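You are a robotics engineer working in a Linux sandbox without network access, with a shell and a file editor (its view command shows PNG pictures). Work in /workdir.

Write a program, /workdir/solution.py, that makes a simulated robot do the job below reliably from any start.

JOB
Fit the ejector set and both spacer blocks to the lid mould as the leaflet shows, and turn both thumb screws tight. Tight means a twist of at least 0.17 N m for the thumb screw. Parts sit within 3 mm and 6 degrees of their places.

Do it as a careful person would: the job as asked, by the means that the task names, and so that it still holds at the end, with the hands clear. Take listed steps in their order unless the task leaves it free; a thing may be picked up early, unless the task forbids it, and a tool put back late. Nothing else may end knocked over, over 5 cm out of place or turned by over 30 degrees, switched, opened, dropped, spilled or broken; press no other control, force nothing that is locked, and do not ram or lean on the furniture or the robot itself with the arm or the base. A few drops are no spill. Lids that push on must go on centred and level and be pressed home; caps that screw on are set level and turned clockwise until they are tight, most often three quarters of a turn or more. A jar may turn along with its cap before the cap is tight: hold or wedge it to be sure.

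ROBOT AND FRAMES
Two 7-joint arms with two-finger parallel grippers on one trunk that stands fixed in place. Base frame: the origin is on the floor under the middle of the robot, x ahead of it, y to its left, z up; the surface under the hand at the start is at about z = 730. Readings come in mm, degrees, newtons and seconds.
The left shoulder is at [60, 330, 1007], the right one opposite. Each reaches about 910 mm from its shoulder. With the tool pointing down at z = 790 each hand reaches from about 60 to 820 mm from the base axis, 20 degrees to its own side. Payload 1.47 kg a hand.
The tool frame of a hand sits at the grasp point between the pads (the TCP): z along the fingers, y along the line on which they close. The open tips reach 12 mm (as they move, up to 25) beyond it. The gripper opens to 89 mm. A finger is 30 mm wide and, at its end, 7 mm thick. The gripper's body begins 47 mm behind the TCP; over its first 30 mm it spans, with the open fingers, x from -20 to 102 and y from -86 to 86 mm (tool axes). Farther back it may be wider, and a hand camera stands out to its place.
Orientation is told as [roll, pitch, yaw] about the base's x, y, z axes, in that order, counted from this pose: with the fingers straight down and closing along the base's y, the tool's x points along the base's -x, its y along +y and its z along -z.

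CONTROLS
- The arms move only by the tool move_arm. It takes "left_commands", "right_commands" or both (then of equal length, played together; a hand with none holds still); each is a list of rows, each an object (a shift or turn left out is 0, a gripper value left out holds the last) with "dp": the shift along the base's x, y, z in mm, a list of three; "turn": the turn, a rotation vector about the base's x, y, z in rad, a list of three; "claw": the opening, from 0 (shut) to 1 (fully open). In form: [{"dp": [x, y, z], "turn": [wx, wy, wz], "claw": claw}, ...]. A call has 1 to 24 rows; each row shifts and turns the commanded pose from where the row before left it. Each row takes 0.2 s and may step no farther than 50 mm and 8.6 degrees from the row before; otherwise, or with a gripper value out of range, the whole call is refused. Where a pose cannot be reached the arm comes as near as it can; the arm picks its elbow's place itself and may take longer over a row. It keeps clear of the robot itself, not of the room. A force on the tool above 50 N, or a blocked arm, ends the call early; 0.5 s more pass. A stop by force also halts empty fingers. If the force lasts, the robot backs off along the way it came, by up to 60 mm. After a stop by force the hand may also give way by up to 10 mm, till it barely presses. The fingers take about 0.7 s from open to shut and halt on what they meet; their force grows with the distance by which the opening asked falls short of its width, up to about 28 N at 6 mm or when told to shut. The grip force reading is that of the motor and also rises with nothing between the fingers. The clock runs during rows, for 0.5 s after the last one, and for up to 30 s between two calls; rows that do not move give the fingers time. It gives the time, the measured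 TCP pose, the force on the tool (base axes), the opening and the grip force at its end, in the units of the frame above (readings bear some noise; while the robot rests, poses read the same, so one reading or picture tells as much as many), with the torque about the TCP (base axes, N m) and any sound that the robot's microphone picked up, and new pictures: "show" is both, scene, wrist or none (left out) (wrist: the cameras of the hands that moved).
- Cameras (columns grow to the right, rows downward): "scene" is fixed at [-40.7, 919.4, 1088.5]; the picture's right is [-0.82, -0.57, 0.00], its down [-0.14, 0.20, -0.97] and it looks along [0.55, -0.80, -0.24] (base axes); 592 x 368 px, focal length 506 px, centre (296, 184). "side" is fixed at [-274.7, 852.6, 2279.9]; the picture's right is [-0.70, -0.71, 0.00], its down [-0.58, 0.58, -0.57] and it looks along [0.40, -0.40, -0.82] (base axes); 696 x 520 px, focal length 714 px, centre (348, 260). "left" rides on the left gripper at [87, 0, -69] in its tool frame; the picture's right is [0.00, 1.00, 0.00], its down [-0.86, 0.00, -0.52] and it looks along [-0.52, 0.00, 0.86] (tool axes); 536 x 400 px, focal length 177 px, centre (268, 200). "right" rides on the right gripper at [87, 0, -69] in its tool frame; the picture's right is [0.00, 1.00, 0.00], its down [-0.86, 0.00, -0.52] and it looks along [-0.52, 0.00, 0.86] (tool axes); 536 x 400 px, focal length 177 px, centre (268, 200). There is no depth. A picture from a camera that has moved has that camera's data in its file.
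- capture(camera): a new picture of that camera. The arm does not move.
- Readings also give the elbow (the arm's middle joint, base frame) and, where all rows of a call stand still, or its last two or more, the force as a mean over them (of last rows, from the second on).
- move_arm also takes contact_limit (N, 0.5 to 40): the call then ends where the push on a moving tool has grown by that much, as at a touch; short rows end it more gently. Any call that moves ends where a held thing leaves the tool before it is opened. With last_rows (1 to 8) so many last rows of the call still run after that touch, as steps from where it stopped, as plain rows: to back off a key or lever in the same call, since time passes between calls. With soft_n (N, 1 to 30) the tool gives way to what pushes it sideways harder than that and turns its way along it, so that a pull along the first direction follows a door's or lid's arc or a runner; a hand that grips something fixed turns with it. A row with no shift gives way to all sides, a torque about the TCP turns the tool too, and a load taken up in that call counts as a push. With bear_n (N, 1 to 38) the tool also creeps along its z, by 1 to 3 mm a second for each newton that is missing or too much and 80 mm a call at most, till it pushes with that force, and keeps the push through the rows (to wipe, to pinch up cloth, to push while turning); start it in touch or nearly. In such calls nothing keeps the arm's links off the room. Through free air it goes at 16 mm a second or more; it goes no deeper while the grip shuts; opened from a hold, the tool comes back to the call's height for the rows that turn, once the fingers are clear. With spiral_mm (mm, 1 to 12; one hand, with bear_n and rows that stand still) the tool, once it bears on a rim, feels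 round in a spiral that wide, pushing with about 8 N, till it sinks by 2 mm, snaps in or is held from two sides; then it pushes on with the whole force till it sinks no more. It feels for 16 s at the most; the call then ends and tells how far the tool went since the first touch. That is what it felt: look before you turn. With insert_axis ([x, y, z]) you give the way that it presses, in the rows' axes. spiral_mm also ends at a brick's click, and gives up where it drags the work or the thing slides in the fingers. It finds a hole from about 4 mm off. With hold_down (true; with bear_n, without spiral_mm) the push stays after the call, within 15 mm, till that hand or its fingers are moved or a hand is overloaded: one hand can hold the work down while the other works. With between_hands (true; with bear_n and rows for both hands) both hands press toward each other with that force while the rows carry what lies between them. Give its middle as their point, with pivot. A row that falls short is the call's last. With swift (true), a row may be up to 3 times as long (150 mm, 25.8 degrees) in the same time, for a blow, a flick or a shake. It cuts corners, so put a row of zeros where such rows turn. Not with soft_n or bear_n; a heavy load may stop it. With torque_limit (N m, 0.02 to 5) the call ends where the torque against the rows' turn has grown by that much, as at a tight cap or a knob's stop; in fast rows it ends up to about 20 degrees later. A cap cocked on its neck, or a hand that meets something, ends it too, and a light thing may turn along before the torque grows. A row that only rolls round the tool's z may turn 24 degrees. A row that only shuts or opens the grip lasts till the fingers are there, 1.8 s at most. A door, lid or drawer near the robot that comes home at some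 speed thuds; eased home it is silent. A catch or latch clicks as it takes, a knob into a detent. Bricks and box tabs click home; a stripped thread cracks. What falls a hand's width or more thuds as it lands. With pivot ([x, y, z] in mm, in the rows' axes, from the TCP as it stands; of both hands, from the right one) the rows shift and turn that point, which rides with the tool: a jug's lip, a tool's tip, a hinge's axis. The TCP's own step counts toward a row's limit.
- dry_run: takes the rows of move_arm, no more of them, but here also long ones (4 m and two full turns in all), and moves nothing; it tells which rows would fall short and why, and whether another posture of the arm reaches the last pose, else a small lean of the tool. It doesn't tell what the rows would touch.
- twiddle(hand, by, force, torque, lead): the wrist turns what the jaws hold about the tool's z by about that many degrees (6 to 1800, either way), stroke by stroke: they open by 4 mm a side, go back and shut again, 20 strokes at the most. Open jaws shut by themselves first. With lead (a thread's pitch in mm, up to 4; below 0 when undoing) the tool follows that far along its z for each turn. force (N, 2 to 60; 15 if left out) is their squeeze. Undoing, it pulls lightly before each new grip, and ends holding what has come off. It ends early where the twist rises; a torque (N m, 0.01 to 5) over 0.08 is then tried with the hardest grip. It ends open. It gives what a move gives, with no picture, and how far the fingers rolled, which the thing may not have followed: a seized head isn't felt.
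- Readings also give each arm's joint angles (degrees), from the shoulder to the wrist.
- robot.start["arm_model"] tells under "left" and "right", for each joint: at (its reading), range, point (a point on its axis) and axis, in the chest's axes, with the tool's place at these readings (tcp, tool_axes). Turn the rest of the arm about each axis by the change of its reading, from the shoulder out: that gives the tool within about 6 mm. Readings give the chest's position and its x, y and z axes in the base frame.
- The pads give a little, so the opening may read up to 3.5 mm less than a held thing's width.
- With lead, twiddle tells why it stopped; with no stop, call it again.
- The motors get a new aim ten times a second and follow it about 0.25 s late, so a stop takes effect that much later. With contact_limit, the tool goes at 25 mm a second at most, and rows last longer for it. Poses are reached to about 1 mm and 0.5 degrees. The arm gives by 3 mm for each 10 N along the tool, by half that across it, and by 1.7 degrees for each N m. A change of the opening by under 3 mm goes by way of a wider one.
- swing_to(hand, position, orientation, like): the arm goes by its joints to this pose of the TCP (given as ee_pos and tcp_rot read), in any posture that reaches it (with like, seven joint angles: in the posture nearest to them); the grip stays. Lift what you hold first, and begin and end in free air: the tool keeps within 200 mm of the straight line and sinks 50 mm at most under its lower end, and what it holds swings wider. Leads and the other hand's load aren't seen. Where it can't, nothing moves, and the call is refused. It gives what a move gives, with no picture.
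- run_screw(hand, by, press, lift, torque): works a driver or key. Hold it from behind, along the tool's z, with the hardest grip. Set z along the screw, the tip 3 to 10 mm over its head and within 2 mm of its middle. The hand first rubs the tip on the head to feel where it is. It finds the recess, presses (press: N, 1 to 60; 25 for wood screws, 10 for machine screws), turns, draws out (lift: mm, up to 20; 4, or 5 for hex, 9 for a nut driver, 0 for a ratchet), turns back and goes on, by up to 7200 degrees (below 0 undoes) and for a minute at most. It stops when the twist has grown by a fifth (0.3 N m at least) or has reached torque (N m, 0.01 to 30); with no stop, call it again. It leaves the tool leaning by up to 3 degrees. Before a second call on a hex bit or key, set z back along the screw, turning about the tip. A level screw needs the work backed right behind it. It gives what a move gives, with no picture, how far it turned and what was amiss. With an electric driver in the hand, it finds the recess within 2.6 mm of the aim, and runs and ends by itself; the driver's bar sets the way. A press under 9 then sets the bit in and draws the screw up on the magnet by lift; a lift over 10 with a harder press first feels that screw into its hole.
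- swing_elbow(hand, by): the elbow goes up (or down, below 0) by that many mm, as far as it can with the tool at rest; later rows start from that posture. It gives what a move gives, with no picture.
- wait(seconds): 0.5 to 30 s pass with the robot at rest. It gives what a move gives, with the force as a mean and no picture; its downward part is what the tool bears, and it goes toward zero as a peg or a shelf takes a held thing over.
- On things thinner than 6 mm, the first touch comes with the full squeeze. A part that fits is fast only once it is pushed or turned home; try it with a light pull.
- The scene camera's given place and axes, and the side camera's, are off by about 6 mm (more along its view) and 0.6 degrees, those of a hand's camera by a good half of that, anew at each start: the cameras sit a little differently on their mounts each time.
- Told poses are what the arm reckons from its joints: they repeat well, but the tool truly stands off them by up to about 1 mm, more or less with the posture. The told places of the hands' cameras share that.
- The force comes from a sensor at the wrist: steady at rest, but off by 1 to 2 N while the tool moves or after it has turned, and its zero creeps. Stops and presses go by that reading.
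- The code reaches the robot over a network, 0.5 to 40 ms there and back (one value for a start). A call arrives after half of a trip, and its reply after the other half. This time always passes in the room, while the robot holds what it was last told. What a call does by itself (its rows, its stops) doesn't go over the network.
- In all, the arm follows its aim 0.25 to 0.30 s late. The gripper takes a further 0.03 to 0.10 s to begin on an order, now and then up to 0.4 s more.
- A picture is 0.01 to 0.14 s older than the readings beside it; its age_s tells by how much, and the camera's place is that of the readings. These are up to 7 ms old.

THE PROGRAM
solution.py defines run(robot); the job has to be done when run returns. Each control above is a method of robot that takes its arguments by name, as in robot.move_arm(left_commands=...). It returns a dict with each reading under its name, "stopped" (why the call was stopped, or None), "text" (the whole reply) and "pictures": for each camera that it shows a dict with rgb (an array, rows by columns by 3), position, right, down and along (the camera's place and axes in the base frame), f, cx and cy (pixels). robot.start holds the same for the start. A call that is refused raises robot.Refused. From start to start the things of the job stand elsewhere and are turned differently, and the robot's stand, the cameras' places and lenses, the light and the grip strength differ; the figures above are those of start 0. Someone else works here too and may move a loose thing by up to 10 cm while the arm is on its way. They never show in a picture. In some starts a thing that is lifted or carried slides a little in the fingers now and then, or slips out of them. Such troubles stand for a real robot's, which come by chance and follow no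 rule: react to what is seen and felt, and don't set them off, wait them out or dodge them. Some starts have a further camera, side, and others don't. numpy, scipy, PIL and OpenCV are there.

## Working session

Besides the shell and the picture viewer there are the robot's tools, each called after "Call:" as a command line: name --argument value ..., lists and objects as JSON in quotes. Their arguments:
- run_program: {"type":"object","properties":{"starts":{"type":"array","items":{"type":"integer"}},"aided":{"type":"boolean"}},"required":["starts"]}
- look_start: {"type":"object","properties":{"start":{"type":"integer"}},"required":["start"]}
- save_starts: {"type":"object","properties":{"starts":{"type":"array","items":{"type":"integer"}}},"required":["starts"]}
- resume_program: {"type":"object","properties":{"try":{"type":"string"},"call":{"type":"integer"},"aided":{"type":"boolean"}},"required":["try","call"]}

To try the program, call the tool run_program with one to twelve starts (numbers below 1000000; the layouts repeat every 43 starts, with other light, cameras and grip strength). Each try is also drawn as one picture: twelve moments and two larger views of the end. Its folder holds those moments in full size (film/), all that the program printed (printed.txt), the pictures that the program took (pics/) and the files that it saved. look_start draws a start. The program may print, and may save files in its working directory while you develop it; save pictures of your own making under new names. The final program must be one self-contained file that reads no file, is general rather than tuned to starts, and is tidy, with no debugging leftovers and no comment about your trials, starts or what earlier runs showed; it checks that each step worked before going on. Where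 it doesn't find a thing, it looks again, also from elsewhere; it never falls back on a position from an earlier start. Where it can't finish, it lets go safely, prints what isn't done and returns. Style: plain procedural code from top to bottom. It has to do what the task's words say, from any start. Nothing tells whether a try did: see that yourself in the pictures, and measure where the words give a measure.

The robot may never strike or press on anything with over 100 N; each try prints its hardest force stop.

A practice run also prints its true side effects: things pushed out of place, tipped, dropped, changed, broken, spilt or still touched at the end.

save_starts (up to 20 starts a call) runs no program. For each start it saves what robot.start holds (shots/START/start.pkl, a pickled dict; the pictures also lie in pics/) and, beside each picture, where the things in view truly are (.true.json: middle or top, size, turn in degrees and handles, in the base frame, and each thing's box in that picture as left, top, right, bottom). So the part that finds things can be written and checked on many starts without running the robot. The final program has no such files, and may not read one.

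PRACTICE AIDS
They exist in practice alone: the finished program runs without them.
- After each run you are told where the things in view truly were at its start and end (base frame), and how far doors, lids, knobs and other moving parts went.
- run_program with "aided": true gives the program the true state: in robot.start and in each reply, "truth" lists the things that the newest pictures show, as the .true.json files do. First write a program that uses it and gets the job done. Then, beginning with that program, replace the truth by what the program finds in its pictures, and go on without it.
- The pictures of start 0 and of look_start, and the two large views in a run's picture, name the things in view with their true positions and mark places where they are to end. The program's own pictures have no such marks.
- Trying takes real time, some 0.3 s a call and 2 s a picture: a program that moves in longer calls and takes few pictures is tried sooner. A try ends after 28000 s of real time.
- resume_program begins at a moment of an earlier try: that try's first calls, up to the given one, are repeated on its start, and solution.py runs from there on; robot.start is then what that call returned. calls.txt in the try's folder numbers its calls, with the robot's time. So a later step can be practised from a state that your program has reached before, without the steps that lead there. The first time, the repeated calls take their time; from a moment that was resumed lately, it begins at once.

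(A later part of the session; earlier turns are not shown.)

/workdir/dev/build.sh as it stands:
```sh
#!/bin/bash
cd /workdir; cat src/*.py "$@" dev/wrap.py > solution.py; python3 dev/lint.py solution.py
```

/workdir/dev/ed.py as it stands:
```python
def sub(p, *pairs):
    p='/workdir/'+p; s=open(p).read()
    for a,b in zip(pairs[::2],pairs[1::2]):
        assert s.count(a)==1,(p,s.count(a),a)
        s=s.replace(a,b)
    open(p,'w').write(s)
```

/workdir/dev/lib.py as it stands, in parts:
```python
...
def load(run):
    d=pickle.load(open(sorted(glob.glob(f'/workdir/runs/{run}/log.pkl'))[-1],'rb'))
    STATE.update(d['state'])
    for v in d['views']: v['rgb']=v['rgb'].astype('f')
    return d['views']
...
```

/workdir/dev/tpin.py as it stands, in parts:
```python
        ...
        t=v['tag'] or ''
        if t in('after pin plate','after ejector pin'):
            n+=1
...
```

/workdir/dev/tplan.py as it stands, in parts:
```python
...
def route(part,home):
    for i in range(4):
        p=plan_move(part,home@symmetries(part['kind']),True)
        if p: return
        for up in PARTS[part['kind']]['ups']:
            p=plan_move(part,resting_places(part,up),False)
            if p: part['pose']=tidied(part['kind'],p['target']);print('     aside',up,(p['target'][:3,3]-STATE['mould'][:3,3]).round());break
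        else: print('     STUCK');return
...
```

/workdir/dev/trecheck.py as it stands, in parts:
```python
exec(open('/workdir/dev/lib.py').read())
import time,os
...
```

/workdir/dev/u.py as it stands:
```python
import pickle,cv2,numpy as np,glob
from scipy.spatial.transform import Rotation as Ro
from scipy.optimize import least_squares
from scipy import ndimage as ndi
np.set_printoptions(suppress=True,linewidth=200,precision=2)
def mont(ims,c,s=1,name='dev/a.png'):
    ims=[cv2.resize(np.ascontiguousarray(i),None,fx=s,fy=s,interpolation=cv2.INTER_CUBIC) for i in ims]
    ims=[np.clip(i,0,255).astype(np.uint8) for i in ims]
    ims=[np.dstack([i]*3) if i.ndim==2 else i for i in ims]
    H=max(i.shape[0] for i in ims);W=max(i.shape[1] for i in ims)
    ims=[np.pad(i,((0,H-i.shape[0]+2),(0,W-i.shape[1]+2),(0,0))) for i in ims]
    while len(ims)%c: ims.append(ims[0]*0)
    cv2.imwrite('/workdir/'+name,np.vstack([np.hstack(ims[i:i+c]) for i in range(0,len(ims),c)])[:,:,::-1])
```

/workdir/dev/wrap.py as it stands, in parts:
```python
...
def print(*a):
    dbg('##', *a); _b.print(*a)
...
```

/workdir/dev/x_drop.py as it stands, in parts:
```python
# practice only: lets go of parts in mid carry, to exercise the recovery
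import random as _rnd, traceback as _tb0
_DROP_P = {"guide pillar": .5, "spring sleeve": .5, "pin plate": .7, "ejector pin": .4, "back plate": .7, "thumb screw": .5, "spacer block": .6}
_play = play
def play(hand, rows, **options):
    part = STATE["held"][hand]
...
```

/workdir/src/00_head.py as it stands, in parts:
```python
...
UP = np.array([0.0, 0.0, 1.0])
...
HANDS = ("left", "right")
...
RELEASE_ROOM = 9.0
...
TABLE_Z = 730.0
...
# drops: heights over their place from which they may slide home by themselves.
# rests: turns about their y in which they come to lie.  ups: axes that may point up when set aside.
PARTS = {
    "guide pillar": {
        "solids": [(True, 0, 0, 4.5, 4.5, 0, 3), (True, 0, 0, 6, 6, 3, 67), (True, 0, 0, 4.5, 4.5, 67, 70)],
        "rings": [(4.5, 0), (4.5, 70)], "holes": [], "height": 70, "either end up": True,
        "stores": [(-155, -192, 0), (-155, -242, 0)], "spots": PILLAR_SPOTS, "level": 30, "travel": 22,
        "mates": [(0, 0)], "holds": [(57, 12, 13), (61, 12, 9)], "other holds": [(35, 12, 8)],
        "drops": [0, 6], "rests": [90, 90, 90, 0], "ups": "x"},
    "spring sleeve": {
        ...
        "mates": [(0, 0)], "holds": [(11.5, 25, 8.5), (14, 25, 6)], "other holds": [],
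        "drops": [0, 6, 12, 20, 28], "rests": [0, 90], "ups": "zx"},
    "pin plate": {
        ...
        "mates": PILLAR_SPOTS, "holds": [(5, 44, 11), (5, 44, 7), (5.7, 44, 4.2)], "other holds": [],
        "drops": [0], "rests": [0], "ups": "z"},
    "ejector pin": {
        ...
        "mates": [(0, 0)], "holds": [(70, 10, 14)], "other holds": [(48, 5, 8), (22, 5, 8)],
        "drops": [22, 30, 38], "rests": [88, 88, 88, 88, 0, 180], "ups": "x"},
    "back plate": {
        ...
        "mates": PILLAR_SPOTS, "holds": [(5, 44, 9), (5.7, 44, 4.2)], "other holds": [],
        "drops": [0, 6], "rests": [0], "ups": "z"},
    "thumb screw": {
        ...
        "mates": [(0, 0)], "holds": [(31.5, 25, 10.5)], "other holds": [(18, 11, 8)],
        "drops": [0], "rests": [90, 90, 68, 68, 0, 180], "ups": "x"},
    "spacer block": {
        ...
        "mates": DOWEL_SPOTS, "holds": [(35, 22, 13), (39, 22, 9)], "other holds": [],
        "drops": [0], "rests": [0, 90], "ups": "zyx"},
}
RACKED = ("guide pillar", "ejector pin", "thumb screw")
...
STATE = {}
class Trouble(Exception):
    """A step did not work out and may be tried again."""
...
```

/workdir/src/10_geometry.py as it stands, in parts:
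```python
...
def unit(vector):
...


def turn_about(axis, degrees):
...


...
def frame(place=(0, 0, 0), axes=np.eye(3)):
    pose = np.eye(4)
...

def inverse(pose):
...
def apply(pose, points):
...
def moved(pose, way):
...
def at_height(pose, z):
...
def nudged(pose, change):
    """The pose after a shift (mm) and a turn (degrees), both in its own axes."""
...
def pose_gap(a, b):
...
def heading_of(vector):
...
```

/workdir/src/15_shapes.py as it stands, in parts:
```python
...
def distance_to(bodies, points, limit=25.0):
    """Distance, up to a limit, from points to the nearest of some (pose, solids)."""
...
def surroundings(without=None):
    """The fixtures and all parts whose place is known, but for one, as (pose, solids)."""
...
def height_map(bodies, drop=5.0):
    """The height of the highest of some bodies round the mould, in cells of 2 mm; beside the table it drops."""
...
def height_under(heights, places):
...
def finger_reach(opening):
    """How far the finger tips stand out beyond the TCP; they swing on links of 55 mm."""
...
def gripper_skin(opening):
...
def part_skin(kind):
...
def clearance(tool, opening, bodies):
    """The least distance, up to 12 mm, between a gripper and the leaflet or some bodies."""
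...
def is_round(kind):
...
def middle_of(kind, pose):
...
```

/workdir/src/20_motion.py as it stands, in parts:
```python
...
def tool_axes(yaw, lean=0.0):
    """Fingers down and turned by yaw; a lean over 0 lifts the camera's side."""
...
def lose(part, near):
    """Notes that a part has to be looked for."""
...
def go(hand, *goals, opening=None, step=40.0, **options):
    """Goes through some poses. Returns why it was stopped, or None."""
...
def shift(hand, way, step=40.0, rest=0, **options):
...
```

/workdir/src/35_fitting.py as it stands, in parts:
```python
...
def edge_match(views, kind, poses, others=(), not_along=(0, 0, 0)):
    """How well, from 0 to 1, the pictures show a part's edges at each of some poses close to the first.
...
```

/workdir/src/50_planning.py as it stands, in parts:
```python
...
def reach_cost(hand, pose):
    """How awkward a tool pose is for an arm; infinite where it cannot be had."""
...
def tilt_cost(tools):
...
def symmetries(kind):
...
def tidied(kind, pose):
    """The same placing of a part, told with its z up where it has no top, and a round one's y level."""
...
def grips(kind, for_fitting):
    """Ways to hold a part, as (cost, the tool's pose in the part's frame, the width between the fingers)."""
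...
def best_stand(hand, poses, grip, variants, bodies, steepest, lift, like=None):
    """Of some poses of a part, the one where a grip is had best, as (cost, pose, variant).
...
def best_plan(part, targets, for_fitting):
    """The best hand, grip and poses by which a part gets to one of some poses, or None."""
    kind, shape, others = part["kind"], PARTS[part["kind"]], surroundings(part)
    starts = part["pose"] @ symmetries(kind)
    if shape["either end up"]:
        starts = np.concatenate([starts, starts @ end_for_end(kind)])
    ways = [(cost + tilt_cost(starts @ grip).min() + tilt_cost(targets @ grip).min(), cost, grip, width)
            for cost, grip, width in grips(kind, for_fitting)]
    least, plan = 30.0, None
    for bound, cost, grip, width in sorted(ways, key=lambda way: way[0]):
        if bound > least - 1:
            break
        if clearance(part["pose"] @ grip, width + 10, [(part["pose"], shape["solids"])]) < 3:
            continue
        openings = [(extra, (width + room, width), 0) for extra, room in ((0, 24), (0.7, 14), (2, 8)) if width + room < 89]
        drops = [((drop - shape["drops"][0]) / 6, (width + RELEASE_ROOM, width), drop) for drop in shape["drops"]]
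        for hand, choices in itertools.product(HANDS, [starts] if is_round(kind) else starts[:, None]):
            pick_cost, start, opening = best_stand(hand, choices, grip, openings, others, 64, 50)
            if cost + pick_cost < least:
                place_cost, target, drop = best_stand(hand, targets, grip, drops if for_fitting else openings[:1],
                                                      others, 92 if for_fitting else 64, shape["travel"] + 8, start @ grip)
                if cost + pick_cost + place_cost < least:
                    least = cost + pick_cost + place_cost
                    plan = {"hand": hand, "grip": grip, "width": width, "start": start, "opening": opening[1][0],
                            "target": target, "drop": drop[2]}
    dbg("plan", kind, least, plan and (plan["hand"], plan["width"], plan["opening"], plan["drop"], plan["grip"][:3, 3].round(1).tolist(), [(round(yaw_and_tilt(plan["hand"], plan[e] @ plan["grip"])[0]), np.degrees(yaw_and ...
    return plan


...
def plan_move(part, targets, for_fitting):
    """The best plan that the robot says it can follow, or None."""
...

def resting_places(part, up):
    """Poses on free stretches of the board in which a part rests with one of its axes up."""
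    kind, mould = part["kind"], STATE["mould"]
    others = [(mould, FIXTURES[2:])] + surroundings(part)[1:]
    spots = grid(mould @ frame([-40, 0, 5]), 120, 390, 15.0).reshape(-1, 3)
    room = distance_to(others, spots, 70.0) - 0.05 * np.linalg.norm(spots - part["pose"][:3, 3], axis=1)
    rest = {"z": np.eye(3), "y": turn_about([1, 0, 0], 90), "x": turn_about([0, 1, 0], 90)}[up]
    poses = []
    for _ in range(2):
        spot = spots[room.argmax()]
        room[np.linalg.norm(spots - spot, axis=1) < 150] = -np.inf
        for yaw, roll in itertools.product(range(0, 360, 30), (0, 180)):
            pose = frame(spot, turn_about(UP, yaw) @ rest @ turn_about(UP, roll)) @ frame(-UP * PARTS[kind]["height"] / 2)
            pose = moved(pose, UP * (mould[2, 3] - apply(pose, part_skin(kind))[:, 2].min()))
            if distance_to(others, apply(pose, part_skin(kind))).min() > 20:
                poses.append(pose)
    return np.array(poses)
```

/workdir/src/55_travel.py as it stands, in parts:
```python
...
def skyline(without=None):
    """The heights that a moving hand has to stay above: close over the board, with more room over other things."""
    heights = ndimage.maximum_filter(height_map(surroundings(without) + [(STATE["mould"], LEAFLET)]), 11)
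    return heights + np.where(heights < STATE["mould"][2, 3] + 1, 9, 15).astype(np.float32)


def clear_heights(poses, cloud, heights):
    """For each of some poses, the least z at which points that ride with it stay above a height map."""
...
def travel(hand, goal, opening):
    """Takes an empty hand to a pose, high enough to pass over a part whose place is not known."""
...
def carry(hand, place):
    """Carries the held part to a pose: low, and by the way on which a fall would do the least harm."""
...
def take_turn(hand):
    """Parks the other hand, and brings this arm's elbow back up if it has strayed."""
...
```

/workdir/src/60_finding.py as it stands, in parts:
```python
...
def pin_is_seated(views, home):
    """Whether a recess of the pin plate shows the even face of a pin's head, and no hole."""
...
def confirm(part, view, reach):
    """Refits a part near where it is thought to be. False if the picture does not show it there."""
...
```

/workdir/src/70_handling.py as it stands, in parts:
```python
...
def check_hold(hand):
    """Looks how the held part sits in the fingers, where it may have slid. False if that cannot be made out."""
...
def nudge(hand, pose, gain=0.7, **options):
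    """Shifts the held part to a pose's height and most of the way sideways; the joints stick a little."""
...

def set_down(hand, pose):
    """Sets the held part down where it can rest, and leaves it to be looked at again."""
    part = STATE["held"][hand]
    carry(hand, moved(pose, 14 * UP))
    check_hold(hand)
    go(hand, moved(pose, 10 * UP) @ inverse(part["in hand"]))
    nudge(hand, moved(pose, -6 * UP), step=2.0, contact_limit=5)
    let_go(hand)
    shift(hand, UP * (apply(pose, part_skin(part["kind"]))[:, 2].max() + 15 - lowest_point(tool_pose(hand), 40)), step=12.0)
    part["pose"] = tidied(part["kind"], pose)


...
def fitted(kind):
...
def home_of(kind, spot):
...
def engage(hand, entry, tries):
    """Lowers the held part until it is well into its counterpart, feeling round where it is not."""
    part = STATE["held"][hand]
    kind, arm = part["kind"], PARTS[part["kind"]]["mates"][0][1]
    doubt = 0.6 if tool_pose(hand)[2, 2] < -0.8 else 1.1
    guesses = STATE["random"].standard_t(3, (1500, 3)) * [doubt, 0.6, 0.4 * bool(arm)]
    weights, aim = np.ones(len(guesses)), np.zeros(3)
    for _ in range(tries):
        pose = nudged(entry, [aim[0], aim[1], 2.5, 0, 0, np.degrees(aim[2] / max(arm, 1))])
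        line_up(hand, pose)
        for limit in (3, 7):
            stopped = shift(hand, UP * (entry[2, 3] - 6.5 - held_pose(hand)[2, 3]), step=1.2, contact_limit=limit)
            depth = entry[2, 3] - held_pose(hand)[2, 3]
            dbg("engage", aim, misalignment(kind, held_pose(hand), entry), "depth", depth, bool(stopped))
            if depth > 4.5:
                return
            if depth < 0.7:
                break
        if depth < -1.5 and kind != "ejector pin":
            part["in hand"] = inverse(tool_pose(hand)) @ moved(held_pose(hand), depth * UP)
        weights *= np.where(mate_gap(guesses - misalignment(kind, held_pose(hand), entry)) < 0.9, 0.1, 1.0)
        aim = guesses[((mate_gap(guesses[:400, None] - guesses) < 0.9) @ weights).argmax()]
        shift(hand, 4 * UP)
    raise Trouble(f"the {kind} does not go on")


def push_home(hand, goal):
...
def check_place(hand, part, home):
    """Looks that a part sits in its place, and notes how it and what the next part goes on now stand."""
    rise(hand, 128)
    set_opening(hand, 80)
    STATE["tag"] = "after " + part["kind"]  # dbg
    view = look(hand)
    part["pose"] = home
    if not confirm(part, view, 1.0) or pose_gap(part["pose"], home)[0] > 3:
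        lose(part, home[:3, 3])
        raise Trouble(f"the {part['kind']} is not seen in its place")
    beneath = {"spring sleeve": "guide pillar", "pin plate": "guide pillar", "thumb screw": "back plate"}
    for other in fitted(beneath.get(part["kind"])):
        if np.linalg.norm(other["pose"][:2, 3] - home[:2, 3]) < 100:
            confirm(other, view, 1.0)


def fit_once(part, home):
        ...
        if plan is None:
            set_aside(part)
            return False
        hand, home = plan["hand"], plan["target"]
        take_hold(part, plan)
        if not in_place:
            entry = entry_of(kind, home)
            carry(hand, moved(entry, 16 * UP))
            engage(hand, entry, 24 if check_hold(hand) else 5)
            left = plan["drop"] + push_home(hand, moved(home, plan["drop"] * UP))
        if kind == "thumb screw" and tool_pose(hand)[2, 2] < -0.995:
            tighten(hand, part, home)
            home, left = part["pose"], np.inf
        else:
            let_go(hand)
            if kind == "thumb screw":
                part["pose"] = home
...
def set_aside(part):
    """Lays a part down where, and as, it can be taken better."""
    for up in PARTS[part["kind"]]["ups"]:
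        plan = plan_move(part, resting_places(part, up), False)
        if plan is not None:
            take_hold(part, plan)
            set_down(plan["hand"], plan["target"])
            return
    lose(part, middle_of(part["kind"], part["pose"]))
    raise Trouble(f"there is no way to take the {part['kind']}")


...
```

```bash
cd /workdir && cat > dev/tstuck.py <<'EOF'
"""plan offline from recorded search results: RUN:idx"""
exec(open('/workdir/dev/tplan.py').read().split("if __name__")[0])
def setup(a):
    r,n=a.split(':');D=pickle.load(open(f'/workdir/runs/{r}/log.pkl','rb'));STATE.update(D['state'])
    S=D['searches'][int(n)];k=S['kind']
    part={'kind':k,'pose':tidied(k,S['results'][0][1]),'spot':None};STATE['parts']=S['parts']+[part]
    spot=[s for s in PARTS[k]['spots'] if s not in [p['spot'] for p in fitted(k)]][0]
    print(a,k,(middle_of(k,part['pose'])-STATE['mould'][:3,3]).round(),part['pose'][:3,2].round(2))
    return part,home_of(k,spot)
if __name__=='__main__':
    for a in sys.argv[1:]: route(*setup(a))
EOF
python3 - <<'EOF'
__name__='x'
exec(open('/workdir/dev/tstuck.py').read())
part,home=setup('014_start37:9');STATE['refused']=[]
kind=part['kind'];shape=PARTS[kind];others=surroundings(part);T=resting_places(part,'x');print(len(T),(T[:,:3,3]-STATE['mould'][:3,3])[::12].round())
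starts=part['pose']@symmetries(kind)
for cost,grip,width in grips(kind,False):
    c=clearance(part["pose"] @ grip, width + 10, [(part["pose"], shape["solids"])])
    if c<3: continue
    op=[(extra, (width + room, width), 0) for extra, room in ((0, 24), (0.7, 14), (2, 8))]
    a=best_stand('right',starts,grip,op,others,64,50)
    if a[0]<99: print(round(cost,1),grip[:3,2].round(2),grip[:3,3].round(1),width,round(a[0],1),best_stand('right',T,grip,op[:1],others,64,19)[0])
EOF
```

```text
014_start37:9 thumb screw [-171. -138.   19.] [-0.  0. -1.]
48 [[-179.  -90.   12.]
 [-141.  -90.   12.]
 [ -89. -210.   12.]
 [ -51. -210.   12.]]
4.9 [0.26 0.   0.97] [0.1 0.  8.6] 25 3.8 inf
5.9 [0.26 0.   0.97] [4.9 0.  7.3] 25 2.3 inf
4.2 [0.26 0.   0.97] [5.2 0.  8.5] 25 3.5 inf
7.4 [0.26 0.   0.97] [ 4.9  0.  -6.2] 11 1.4 inf
5.9 [0.5  0.   0.87] [-1.5  0.   6.9] 25 4.3 inf
4.2 [0.5  0.   0.87] [-0.9  0.   7.9] 25 6.3 inf
5.9 [0.71 0.   0.71] [-7.8  0.   8.1] 25 6.3 inf
4.2 [0.71 0.   0.71] [-7.  0.  9.] 25 8.5 inf
5.9 [0.87 0.   0.5 ] [-13.6   0.   10.9] 25 7.6 inf
4.2 [0.87 0.   0.5 ] [-12.6   0.   11.5] 25 9.0 inf
5.9 [-0.87  0.    0.5 ] [13.6  0.  10.9] 25 9.2 inf
4.2 [-0.87  0.    0.5 ] [12.6  0.  11.5] 25 10.6 inf
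5.9 [-0.71  0.    0.71] [7.8 0.  8.1] 25 6.7 inf
4.2 [-0.71  0.    0.71] [7. 0. 9.] 25 8.9 inf
5.9 [-0.5   0.    0.87] [1.5 0.  6.9] 25 4.3 inf
4.2 [-0.5   0.    0.87] [0.9 0.  7.9] 25 6.3 inf
4.9 [-0.26  0.    0.97] [-0.1  0.   8.6] 25 3.8 inf
5.9 [-0.26  0.    0.97] [-4.9  0.   7.3] 25 2.4 inf
4.2 [-0.26  0.    0.97] [-5.2  0.   8.5] 25 3.6 inf
7.4 [-0.26  0.    0.97] [-4.9  0.  -6.2] 11 1.4 inf
3.7 [-0.  0.  1.] [0.  0.  9.4] 25 0.5 inf
2.0 [-0.  0.  1.] [ 0.   0.  10.6] 25 1.2 inf
0.9 [-0.  0.  1.] [ 0.   0.  12.1] 25 3.6 inf
5.2 [-0.  0.  1.] [ 0.   0.  -4.1] 11 0.0 inf
4.9 [-0.  0.  1.] [6.  0.  9.4] 25 0.5 inf
3.2 [-0.  0.  1.] [ 6.   0.  10.6] 25 1.2 inf
2.1 [-0.  0.  1.] [ 6.   0.  12.1] 25 3.7 inf
6.4 [-0.  0.  1.] [ 6.   0.  -4.1] 11 0.0 inf
4.9 [-0.  0.  1.] [-6.   0.   9.4] 25 0.5 inf
3.2 [-0.  0.  1.] [-6.   0.  10.6] 25 1.2 inf
2.1 [-0.  0.  1.] [-6.   0.  12.1] 25 3.6 inf
6.4 [-0.  0.  1.] [-6.   0.  -4.1] 11 0.0 inf
5.9 [-0.  0.  1.] [11.   0.   9.4] 25 0.5 inf
4.2 [-0.  0.  1.] [11.   0.  10.6] 25 1.2 inf
3.1 [-0.  0.  1.] [11.   0.  12.1] 25 3.7 inf
7.4 [-0.  0.  1.] [11.   0.  -4.1] 11 0.0 inf
5.9 [-0.  0.  1.] [-11.    0.    9.4] 25 0.6 inf
4.2 [-0.  0.  1.] [-11.    0.   10.6] 25 1.2 inf
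3.1 [-0.  0.  1.] [-11.    0.   12.1] 25 3.6 inf
7.4 [-0.  0.  1.] [-11.    0.   -4.1] 11 0.0 inf
```

```bash
cd /workdir && cat > dev/engstat.py <<'EOF'
import glob,sys,collections,re
R=collections.defaultdict(list)
for f in sorted(sum([glob.glob(f'runs/{p}*/log.txt') for p in sys.argv[1:]],[])):
    cur=[];aims=[]
    for l in open(f):
        w=l.split()
        if not w: continue
        if w[0]=='=====': kind=w[1]+w[2]
        if w[0]=='engage':
            a=l[:l.index(']')]
            if not aims or aims[-1]!=a: aims.append(a)
            cur.append(round(float(w[-2]),1))
        elif w[0] in('push','##') and cur:
            R[kind].append((len(aims),w[0],f[5:-8],cur));cur=[];aims=[]
for k,L in R.items():
    print(k,sorted(collections.Counter(x[0] for x in L).items()))
    for x in L:
        if x[0]>3 or x[1]=='##': print('    ',x[1:3],x[3][:14])
EOF
python3 dev/engstat.py 010 012 013 014; grep -h seated runs/01*/log.txt
```

```text
guidepillar [(1, 43), (2, 1)]
springsleeve [(1, 41), (2, 1)]
pinplate [(1, 19)]
ejectorpin [(1, 67), (2, 4), (19, 1)]
     ('push', '014_start20') [-2.6, -2.7, -2.6, -2.1, -1.8, -1.7, -1.4, -1.4, -1.2, -1.1, -0.6, -0.3, -0.5, -0.1]
backplate [(1, 22), (2, 1)]
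thumbscrew [(1, 28), (2, 1)]
spacerblock [(1, 28), (22, 1), (24, 2)]
     ('##', '012_start37') [-2.0, 0.5, 0.1, 0.1, 0.3, 0.1, 0.5, 0.5, 0.3, 0.4, 0.7, 1.2, 1.2, 1.1]
     ('##', '012_start37') [-0.1, -0.5, 0.1, -0.1, -0.4, 0.2, -0.0, -0.2, -0.1, -0.0, 0.2, 0.1, -0.1, 0.1]
     ('##', '012_start37') [-0.2, -0.3, -0.2, -0.2, 0.2, -0.3, -0.0, -0.2, 0.2, -0.1, 0.2, 0.2, -0.1, 0.2]
seated [0.5299999713897705, 0.25, 0.6100000143051147]
seated [0.4399999976158142, 0.18000000715255737, 0.44999998807907104]
```

```bash
cd /workdir && cat > dev/tpitch.py <<'EOF'
exec(open('/workdir/dev/lib.py').read())
import os
def dbg(*a): OUT.append(a)
for r in sorted(glob.glob('/workdir/runs/01[0234]*')):
    if not os.path.exists(r+'/log.pkl'): continue
    V=load(r.split('/')[-1]);line=[];seat=[]
    for i,v in enumerate(V):
        if v['tag']=='held ejector pin':
            k,a,b,o=v['marks'][0]
            about=frame(apply(b,[0,0,70]),v['tool'][:3,:3]);P=np.arange(-30,31,1.)
            poses=[b]+[nudged(about,[0,0,0,0,p,0])@inverse(about)@b for p in P]
            m=edge_match([v],k,poses)
            line.append('%d:%.2f/%.2f@%d'%(i,m[0],m.max(),P[m[1:].argmax()]))
        if v['tag']=='after ejector pin':
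            OUT=[];pin_is_seated([v],v['marks'][0][1]);seat.append(OUT[0][1].astype(float).round(2).tolist())
    print(r[14:],*line,seat)
EOF
python3 dev/tpitch.py
```

```text
010_start10 54:0.78/0.81@-4 57:0.81/0.81@2 60:0.69/0.72@-4 63:0.71/0.71@0 [[0.04], [0.04], [0.03], [0.02]]
010_start4 92:0.79/0.79@0 95:0.81/0.81@-3 98:0.71/0.71@0 101:0.71/0.71@-1 [[0.05], [0.05], [0.04], [0.04]]
010_start7 82:0.84/0.85@-1 85:0.86/0.86@0 88:0.81/0.82@-2 91:0.72/0.72@0 [[0.07], [0.05], [0.04], [0.04]]
010_start9 54:0.79/0.79@0 57:0.82/0.83@1 60:0.66/0.66@1 63:0.71/0.71@0 [[0.06], [0.06], [0.06], [0.04]]
012_start1 61:0.78/0.81@-8 64:0.86/0.86@0 67:0.68/0.71@-7 70:0.71/0.72@1 [[0.08], [0.09], [0.11], [0.07]]
012_start2 54:0.85/0.86@-1 57:0.86/0.86@0 60:0.79/0.80@-1 63:0.76/0.76@0 [[0.04], [0.04], [0.04], [0.04]]
012_start28 []
012_start29 54:0.86/0.86@-1 57:0.81/0.82@-8 60:0.64/0.65@-12 63:0.70/0.70@0 [[0.04], [0.06], [0.05], [0.02]]
012_start36 54:0.86/0.86@1 57:0.83/0.83@-3 60:0.68/0.68@6 63:0.66/0.69@-10 [[0.06], [0.12], [0.05], [0.02]]
012_start37 61:0.78/0.81@-5 64:0.83/0.84@-2 67:0.57/0.60@-11 70:0.64/0.64@-1 [[0.07], [0.06], [0.08], [0.07]]
012_start41 54:0.81/0.83@-5 57:0.86/0.86@0 60:0.65/0.65@-1 63:0.61/0.62@-1 [[0.04], [0.05], [0.03], [0.04]]
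013_start11 []
013_start12 []
013_start13 []
013_start14 []
013_start15 75:0.84/0.84@0 78:0.86/0.86@-3 88:0.79/0.79@1 123:0.65/0.68@3 [[0.09], [0.08], [0.05], [0.08]]
013_start28 82:0.48/0.51@9 99:0.65/0.67@-3 101:0.54/0.59@30 152:0.77/0.77@2 155:0.68/0.68@0 [[0.07], [0.05], [0.07], [0.07]]
014_start16 54:0.81/0.81@2 57:0.84/0.84@0 60:0.76/0.76@0 63:0.81/0.81@0 [[0.07], [0.04], [0.06], [0.06]]
014_start20 96:0.78/0.79@-2 99:0.64/0.70@-6 102:0.59/0.65@3 105:0.70/0.70@0 [[0.05], [0.25], [0.05], [0.04]]
014_start28 54:0.77/0.78@-1 57:0.84/0.84@1 60:0.80/0.81@1 63:0.73/0.73@1 [[0.07], [0.06], [0.05], [0.04]]
014_start30 74:0.85/0.85@2 77:0.87/0.88@1 80:0.84/0.84@-1 83:0.86/0.86@1 [[0.11], [0.11], [0.08], [0.11]]
014_start37 54:0.80/0.81@1 57:0.84/0.84@1 60:0.82/0.83@2 63:0.83/0.83@0 [[0.07], [0.06], [0.06], [0.06]]
014_start7 61:0.84/0.84@-1 64:0.83/0.83@0 67:0.85/0.85@1 70:0.83/0.83@0 [[0.04], [0.04], [0.05], [0.04]]
```

```bash
cd /workdir && cat > /tmp/e3.py <<'EOF'
import sys; sys.path.insert(0,'/workdir/dev')
from ed import sub
sub('src/00_head.py',
'''# rests: turns about their y in which they come to lie.  ups: axes that may point up when set aside.''',
'''# rests: turns about their y in which they come to lie.  asides: turns about y and x for laying them down.''',
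'[90, 90, 90, 0], "ups": "x"}', '[90, 90, 90, 0], "asides": [(90, 0), (0, 0)]}',
'[0, 90], "ups": "zx"}', '[0, 90], "asides": [(0, 0), (90, 0)]}',
'''"drops": [0], "rests": [0], "ups": "z"}''', '''"drops": [0], "rests": [0], "asides": [(0, 0)]}''',
'[88, 88, 88, 88, 0, 180], "ups": "x"}', '[88, 88, 88, 88, 0, 180], "asides": [(88, 0), (60, 0)]}',
'''"drops": [0, 6], "rests": [0], "ups": "z"}''', '''"drops": [0, 6], "rests": [0], "asides": [(0, 0)]}''',
'[90, 90, 68, 68, 0, 180], "ups": "x"}', '[90, 90, 68, 68, 0, 180], "asides": [(90, 0), (60, 0)]}',
'"ups": "zyx"}', '"asides": [(0, 0), (0, 90), (90, 0)]}')
sub('src/50_planning.py',
'''def resting_places(part, up):
    """Poses on free stretches of the board in which a part rests with one of its axes up."""''',
'''def resting_places(part, turns):
    """Poses of a part on free stretches of the board, away from its edge, after turns about y and x."""''',
'''    room = distance_to(others, spots, 70.0) - 0.05 * np.linalg.norm(spots - part["pose"][:3, 3], axis=1)
    rest = {"z": np.eye(3), "y": turn_about([1, 0, 0], 90), "x": turn_about([0, 1, 0], 90)}[up]
''', '''    room = np.minimum(distance_to(others, spots, 70.0), apply(inverse(mould), spots)[:, 0] + 205)
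    room -= 0.05 * np.linalg.norm(spots - part["pose"][:3, 3], axis=1)
    rest = Rotation.from_euler("yx", turns, degrees=True).as_matrix()
''',
'''        drops = [((drop - shape["drops"][0]) / 6, (width + RELEASE_ROOM, width), drop) for drop in shape["drops"]]
''', '''        heights = shape["drops"] if for_fitting else (0, 4, 8, 12) if kind in RACKED else (0,)
        drops = [((drop - heights[0]) / (6 if for_fitting else 2), (width + RELEASE_ROOM, width), drop) for drop in heights]
''',
'''drops if for_fitting else openings[:1],
                                                      others, 92''', '''drops, others,
                                                      92''')
sub('src/55_travel.py', '9, 15).astype', '15, 18).astype')
sub('src/70_handling.py',
'''def set_down(hand, pose):''', 'def set_down(hand, pose, drop=0.0):',
'''    carry(hand, moved(pose, 14 * UP))
    check_hold(hand)
    go(hand, moved(pose, 10 * UP) @ inverse(part["in hand"]))
    nudge(hand, moved(pose, -6 * UP), step=2.0, contact_limit=5)
''', '''    carry(hand, moved(pose, (drop + 15) * UP))
    check_hold(hand)
    go(hand, moved(pose, (drop + 10) * UP) @ inverse(part["in hand"]))
    nudge(hand, moved(pose, -6 * UP), step=2.0, contact_limit=4)
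''',
'''    weights, aim = np.ones(len(guesses)), np.zeros(3)
    for _ in range(tries):''', '''    weights, aim = np.ones(len(guesses)), np.zeros(3)
    for attempt in range(tries):''',
'''        shift(hand, 4 * UP)
''', '''        shift(hand, 4 * UP)
        if depth < -1.5 and kind == "ejector pin" and attempt > 0:
            break
''',
'24 if check_hold(hand) else 5', '10 if check_hold(hand) else 4',
'''    if not confirm(part, view, 1.0) or pose_gap(part["pose"], home)[0] > 3:
''', '''    seen = pin_is_seated([view], home) if part["kind"] == "ejector pin" else confirm(part, view, 1.0)
    if not seen or pose_gap(part["pose"], home)[0] > 3:
''',
'''    for up in PARTS[part["kind"]]["ups"]:
        plan = plan_move(part, resting_places(part, up), False)''', '''    for turns in PARTS[part["kind"]]["asides"]:
        plan = plan_move(part, resting_places(part, turns), False)''',
'set_down(plan["hand"], plan["target"])', 'set_down(plan["hand"], plan["target"], plan["drop"])',
'''                for up in PARTS[part["kind"]]["ups"]:
                    places = resting_places(part, up).reshape(-1, 4, 4)
                    pose = best_stand(hand, places, inverse(part["in hand"]), [(0, (part["width"] + RELEASE_ROOM,), 0)],
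                                      surroundings(part), 64, 20)[1]
                    if pose is not None:
                        set_down(hand, pose)
                        break
''', '''                drops = [(drop / 2, (part["width"] + RELEASE_ROOM,), drop) for drop in (0, 4, 8, 12)]
                for turns in PARTS[part["kind"]]["asides"]:
                    places = resting_places(part, turns).reshape(-1, 4, 4)
                    _, pose, drop = best_stand(hand, places, inverse(part["in hand"]), drops, surroundings(part), 64, 20)
                    if pose is not None:
                        set_down(hand, pose, drop[2])
                        break
''')
sub('src/60_finding.py', '< 0.14', '< 0.15')
EOF
python3 /tmp/e3.py; dev/build.sh; python3 dev/sum.py 013 | grep -B1 "no way" | cut -c1-120 | awk '!s[$0]++' | head -40 | grep -v "no way" | awk 'NR%6==1'; python3 dev/tstuck.py 014_start37:9 013_start28:34
```

```text
   seated [0.5299999713897705, 0.25, 0.6100000143051147] [S16 0.44/301/0.0 0.43/346/0.0] [s17 0.42/316/0.0 0.42/310/0.0]
      [S80 0.52/376/0.0 0.51/369/0.0] [s81 0.45/358/0.0 0.44/363/0.0] [s82 0.45/351/0.0 0.44/351/0.0] [s83 0.46/370/0.0 
      [S29 0.57/0/-1.0 0.34/12/0.4] [s30 0.57/0/-1.0 0.31/13/0.4] P30.0- P30.0-
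      [S41 0.60/0/-1.0 0.36/14/0.4] [s42 0.57/0/-1.0 0.30/13/0.4] P30.0- P30.0-
014_start37:9 thumb screw [-171. -138.   19.] [-0.  0. -1.]
     thumb screw 30.0 None
      took 35Traceback (most recent call last):
  File "/workdir/dev/tstuck.py", line 11, in <module>
    for a in sys.argv[1:]: route(*setup(a))
                           ~~~~~^^^^^^^^^^^
  File "<string>", line 13, in route
KeyError: 'ups'
```

```bash
cd /workdir && sed -i "s/\['ups'\]/['asides']/" dev/tplan.py && python3 dev/tstuck.py 014_start37:9 013_start28:34 013_start15:30
```

```text
014_start37:9 thumb screw [-171. -138.   19.] [-0.  0. -1.]
     thumb screw 30.0 None
      took 34
     thumb screw 20.68 ('right', 25, 49, 8, [-13.6, 0.0, 10.9], [(164, [-17.0, -58.0, 0.0]), (150, [15.0, 26.0, -0.0])])
      took 40
     aside (90, 0) [ -54. -354.   12.]
     thumb screw 15.42 ('right', 25, 49, 0, [16.9, 0.0, 37.5], [(330, [0.0, -0.0, 0.0]), (210, [45.0, -78.0, 0.0])])
      took 10
013_start28:34 thumb screw [ -53. -100.   61.] [0.32 0.87 0.37]
     thumb screw 30.0 None
      took 19
     thumb screw 30.0 None
      took 29
     thumb screw 30.0 None
      took 30
     STUCK
013_start15:30 thumb screw [ -71. -192.   19.] [-0. -0. -1.]
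     thumb screw 30.0 None
      took 40
     thumb screw 21.58 ('right', 25, 49, 8, [-13.6, 0.0, 10.9], [(153, [-27.0, -54.0, 0.0]), (150, [15.0, 26.0, -0.0])])
      took 43
     aside (90, 0) [ -39. -190.   12.]
     thumb screw 16.27 ('right', 25, 49, 0, [20.9, 0.0, 37.5], [(330, [0.0, -0.0, 0.0]), (270, [90.0, 0.0, -0.0])])
      took 11
```

```bash
cd /workdir && python3 -c "import mujoco" 2>&1 | tail -1; cat >> src/50_planning.py <<'EOF'
def ways_out(part):
    """Level shifts that a part is free to make, first those that take it farthest into the open."""
    others, cloud = surroundings(part), apply(part["pose"], part_skin(part["kind"]))
    heights = height_map(others, 150.0)
    crowd = ndimage.gaussian_filter(np.float32(heights > cloud[:, 2].min() + 6), 8)
    crowd += 3 * ndimage.gaussian_filter(np.float32(heights < TABLE_Z - 50), 30)
    ways = []
    for heading in range(0, 360, 15):
        for length in range(5, 165, 5):
            way = turn_about(UP, heading) @ [length, 0, 0]
            if distance_to(others, cloud + way + 2 * UP).min() < -2:
                break
            if length % 20 == 0:
                ways.append((height_under(crowd, (cloud + way)[None, :, :2]).mean() + length / 1500, way))
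    return [way for _, way in sorted(ways, key=lambda choice: choice[0])]


def plan_push(part):
    """A hand, a pose of its shut fingers beside a part, and the way along which they push it; or None."""
    kind, others, random = part["kind"], surroundings(part), STATE["random"]
    body = [(part["pose"], PARTS[kind]["solids"])]
    points = apply(part["pose"], part_skin(kind) * ([0, 0, 1] if is_round(kind) else 1))
    for way in ways_out(part):
        choices = []
        for point in random.choice(points, 200):
            axes = tool_axes(random.uniform(0, 360), random.uniform(-40, 40))
            tool = frame(point - axes @ [random.uniform(-13, 13), random.uniform(-5, 5), finger_reach(0) - 0.5], axes)
            if min(clearance(moved(tool, share * way), 0, others) for share in (0, 0.5)) < 1.5:
                continue
            while distance_to(body, apply(tool, gripper_skin(0))).min() < 2.5:
                tool = moved(tool, -3 * unit(way))
            path = [15 * UP, 35 * UP, *np.outer(np.linspace(0, 1, 9), way)]
            if all(clearance(moved(tool, step), 0, others) > 1.5 for step in path):
                beside = np.linalg.norm(np.cross(point - middle_of(kind, part["pose"]), unit(way)))
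                choices += [(max(reach_cost(hand, moved(tool, step)) for step in path) + beside / 5 + tilt_cost(tool), hand, tool)
                            for hand in HANDS]
        cost, hand, tool = min(choices, key=lambda choice: choice[0], default=(np.inf, None, None))
        if cost < np.inf:
            dbg("pushplan", kind, cost, hand, way, tool[:3, 3] - STATE["mould"][:3, 3], tool[:3, 2])
            return hand, tool, way
    return None


EOF
cat > /tmp/e4.py <<'EOF'
import sys; sys.path.insert(0,'/workdir/dev')
from ed import sub
sub('src/70_handling.py','''    """Lays a part down where, and as, it can be taken better."""''','''    """Lays a part down where, and as, it can be taken better; pushes it into the open if it cannot be taken."""''',
'''    lose(part, middle_of(part["kind"], part["pose"]))
    raise Trouble(f"there is no way to take the {part['kind']}")
''','''    push = plan_push(part)
    if push is not None:
        hand, start, way = push
        take_turn(hand)
        travel(hand, at_height(start, *clear_heights([start], gripper_skin(0), skyline())), 0)
        if not go(hand, start, step=5.0, contact_limit=4):
            shift(hand, way, step=5.0, contact_limit=8)
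            shift(hand, -5 * unit(way))
    lose(part, middle_of(part["kind"], part["pose"]))
    raise Trouble(f"the {part['kind']} cannot be taken as it lay")
''')
EOF
python3 /tmp/e4.py; dev/build.sh; grep -E "^search.*(plate|pin) 30000" runs/013_start1[1-4]/log.txt | awk '{split($6,a,"/"); if (a[2]<3 && a[3]!="1.0") print}' | cut -c6-120 | awk -F'[' '!s[$2]++' | head
```

```text
(no output)
```

```bash
cd /workdir && python3 -c "import mujoco; print(mujoco.__version__)"; grep -E "^search.*plate [0-9]{5} " runs/013_start*/log.txt | awk '{split($6,a,"/"); if (a[3]!="1.0" && a[1]>0.4) print}' | cut -c6-120 | awk -F'[' '!s[$2]++' | head
```

```text
3.10.0
```

```bash
cd /workdir && grep -E "^search.*plate " runs/013_start1[1-5]/log.txt | awk '$5<50000 {split($6,a,"/"); if (a[3]!="1.0" && a[2]<4) print}' | cut -c6-120 | awk -F'[' '!s[$2]++' | head -5; python3 - <<'EOF'
__name__='x'
exec(open('/workdir/dev/tstuck.py').read())
part,home=setup('013_start28:34');t=time.time();print([w.round() for w in ways_out(part)[:8]],time.time()-t);plan_push(part);print(time.time()-t)
for kind,pl,eul in (('ejector pin',(-80.5,-30,4),(88,0,90)),('ejector pin',(114,-30,4),(88,0,90)),('guide pillar',(81.5,-30,6),(90,0,90)),('thumb screw',(88,-30,12.3),(90,0,90)),('spring sleeve',(88,-30,0),(0,0,90)),('spring sleeve',(-88,-30,12.5),(90,0,90))):
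    load('011_start16');STATE['random']=np.random.default_rng(0)
    for k in PARTS:
        if k==kind: break
        for p,s in zip([p for p in STATE['parts'] if p['kind']==k],PARTS[k]['spots']): p['pose']=home_of(k,s);p['spot']=s
    part=[p for p in STATE['parts'] if p['kind']==kind][0];part['pose']=tidied(kind,STATE['mould']@frame(pl,Rotation.from_euler('yxz',eul,degrees=True).as_matrix()))
    STATE['parts']=[p for p in STATE['parts'] if p is part or p['spot'] or p['kind'] not in('spring sleeve','spacer block')]
    print(kind,pl);route(part,home_of(kind,PARTS[kind]['spots'][0]));t=time.time();plan_push(part);print(time.time()-t)
EOF
```

```text
Still running in the background as job /tmp/bash_jobs.1000/92f01c8f7078 (pid 4872).
```

```bash
cat /tmp/bash_jobs.1000/92f01c8f7078/stdout /tmp/bash_jobs.1000/92f01c8f7078/stderr | cut -c1-200
```

```text
013_start28:34 thumb screw [ -53. -100.   61.] [0.32 0.87 0.37]
[array([-10., -39.,   0.]), array([ -0., -40.,   0.]), array([-14., -14.,   0.]), array([-20., -35.,   0.]), array([-17., -10.,   0.]), array([-10., -17.,   0.]), array([-19.,  -5.,   0.]), array([ 10
     thumb screw 2.87 right [ 15.53 -57.96   0.  ] [-61.25 -68.31  91.51] [-0.13 -0.04 -0.99]
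9.35486388206482
ejector pin (-80.5, -30, 4)
     ejector pin 30.0 None
      took 16
     ejector pin 30.0 None
      took 45
     ejector pin 30.0 None
      took 41
     STUCK
31.330116033554077
ejector pin (114, -30, 4)
     ejector pin 30.0 None
      took 7
     ejector pin 30.0 None
      took 21
     ejector pin 30.0 None
      took 21
     STUCK
     ejector pin 1.59 right [  -0. -120.    0.] [101.31  53.36  29.65] [ 0.05  0.   -1.  ]
9.078617811203003
guide pillar (81.5, -30, 6)
     guide pillar 30.0 None
      took 32
     guide pillar 30.0 None
      took 54
     guide pillar 30.0 None
      took 57
     STUCK
8.340096473693848
thumb screw (88, -30, 12.3)
     thumb screw 30.0 None
      took 15
     thumb screw 19.32 ('right', 38, 62, 0, [20.0, 0.9, 19.0], [(360, [-0.0, 15.0, 0.0]), (300, [-13.0, -8.0, 0.0])])
      took 26
     aside (90, 0) [ -71. -205.   12.]
     thumb screw 10.76 ('right', 25, 49, 0, [16.9, 0.0, 37.5], [(210, [0.0, -0.0, 0.0]), (210, [45.0, -78.0, 0.0])])
      took 3
     thumb screw 0.11 right [17.32 10.    0.  ] [ -87.21 -217.03   36.06] [-0.02 -0.01 -1.  ]
3.0803580284118652
spring sleeve (88, -30, 0)
     spring sleeve 15.48 ('right', 25, 49, 0, [10.7, 0.0, 30.7], [(360, [-0.0, 15.0, 0.0]), (285, [14.0, 4.0, -0.0])])
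      took 27
     spring sleeve 1.93 right [  -0. -100.    0.] [95.86 -5.08 38.39] [-0.05 -0.01 -1.  ]
0.4602389335632324
spring sleeve (-88, -30, 12.5)
     spring sleeve 30.0 None
      took 47
     spring sleeve 30.0 None
      took 59
     spring sleeve 10.49 ('right', 20, 44, 0, [-22.2, 5.5, 10.0], [(180, [0.0, -0.0, 0.0]), (180, [0.0, 15.0, -0.0])])
      took 36
     aside (90, 0) [ -70. -205.   12.]
     spring sleeve 12.74 ('left', 25, 49, 12, [16.9, 0.0, 11.5], [(90, [0.0, -0.0, 0.0]), (90, [-90.0, -0.0, 0.0])])
      took 21
     spring sleeve 0.11 right [20.  0.  0.] [-101.38 -202.7    36.25] [-0.02 -0.01 -1.  ]
2.5450329780578613
```

```bash
cd /workdir && cat > /tmp/e5.py <<'EOF'
import sys; sys.path.insert(0,'/workdir/dev')
from ed import sub
sub('src/50_planning.py','''        for point in random.choice(points, 200):
            axes = tool_axes(random.uniform(0, 360), random.uniform(-40, 40))
            tool = frame(point - axes @ [random.uniform(-13, 13), random.uniform(-5, 5), finger_reach(0) - 0.5], axes)
''','''        for point in random.choice(points, 300):
            askew = Rotation.from_rotvec(random.normal(0, 18, 3) * (random.random(3) < 0.35), degrees=True).as_matrix()
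            axes = tool_axes(heading_of(way) + 90 * random.integers(4)) @ askew
            tool = frame(point - axes @ [13 * random.integers(-1, 2), 5.5 * random.integers(-1, 2), finger_reach(0) - 0.5], axes)
''')
EOF
python3 /tmp/e5.py; dev/build.sh; cat > dev/tpush.py <<'EOF'
__name__='x'
exec(open('/workdir/dev/tstuck.py').read())
part,home=setup('013_start28:34');t=time.time();plan_push(part);print(time.time()-t)
for kind,pl,eul in (('ejector pin',(-80.5,-30,2.5),(88,0,90)),('ejector pin',(114,-30,2.5),(88,0,90)),('guide pillar',(81.5,-30,6),(90,0,90)),('thumb screw',(88,-30,12.3),(90,0,90))):
    load('011_start16');STATE['random']=np.random.default_rng(0)
    for k in PARTS:
        if k==kind: break
        for p,s in zip([p for p in STATE['parts'] if p['kind']==k],PARTS[k]['spots']): p['pose']=home_of(k,s);p['spot']=s
    part=[p for p in STATE['parts'] if p['kind']==kind][0];part['pose']=tidied(kind,STATE['mould']@frame(pl,Rotation.from_euler('yxz',eul,degrees=True).as_matrix()))
    STATE['parts']=[p for p in STATE['parts'] if p is part or p['spot'] or p['kind'] not in('spring sleeve','spacer block')]
    print(kind,pl);t=time.time();plan_push(part);print(time.time()-t)
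EOF
python3 dev/tpush.py; dev/build.sh dev/x_drop.py
```

```text
013_start28:34 thumb screw [ -53. -100.   61.] [0.32 0.87 0.37]
     thumb screw 1.8 right [-10.35 -38.64   0.  ] [-56.68 -68.47  91.64] [ 0.01 -0.   -1.  ]
1.5495553016662598
ejector pin (-80.5, -30, 2.5)
     ejector pin 3.61 right [  -0. -160.    0.] [-94.62  52.44  28.01] [ 0.05 -0.   -1.  ]
17.62160873413086
ejector pin (114, -30, 2.5)
     ejector pin 7.02 right [  -0. -120.    0.] [103.94  52.99  30.04] [-0.12  0.   -0.99]
14.394179344177246
guide pillar (81.5, -30, 6)
     guide pillar 6.69 right [  -0. -140.    0.] [95.62 46.45 28.68] [-0.05  0.19 -0.98]
9.464384078979492
thumb screw (88, -30, 12.3)
     thumb screw 0.83 right [  -0. -140.    0.] [101.    18.52  36.08] [ 0.  0. -1.]
1.1044576168060303
```

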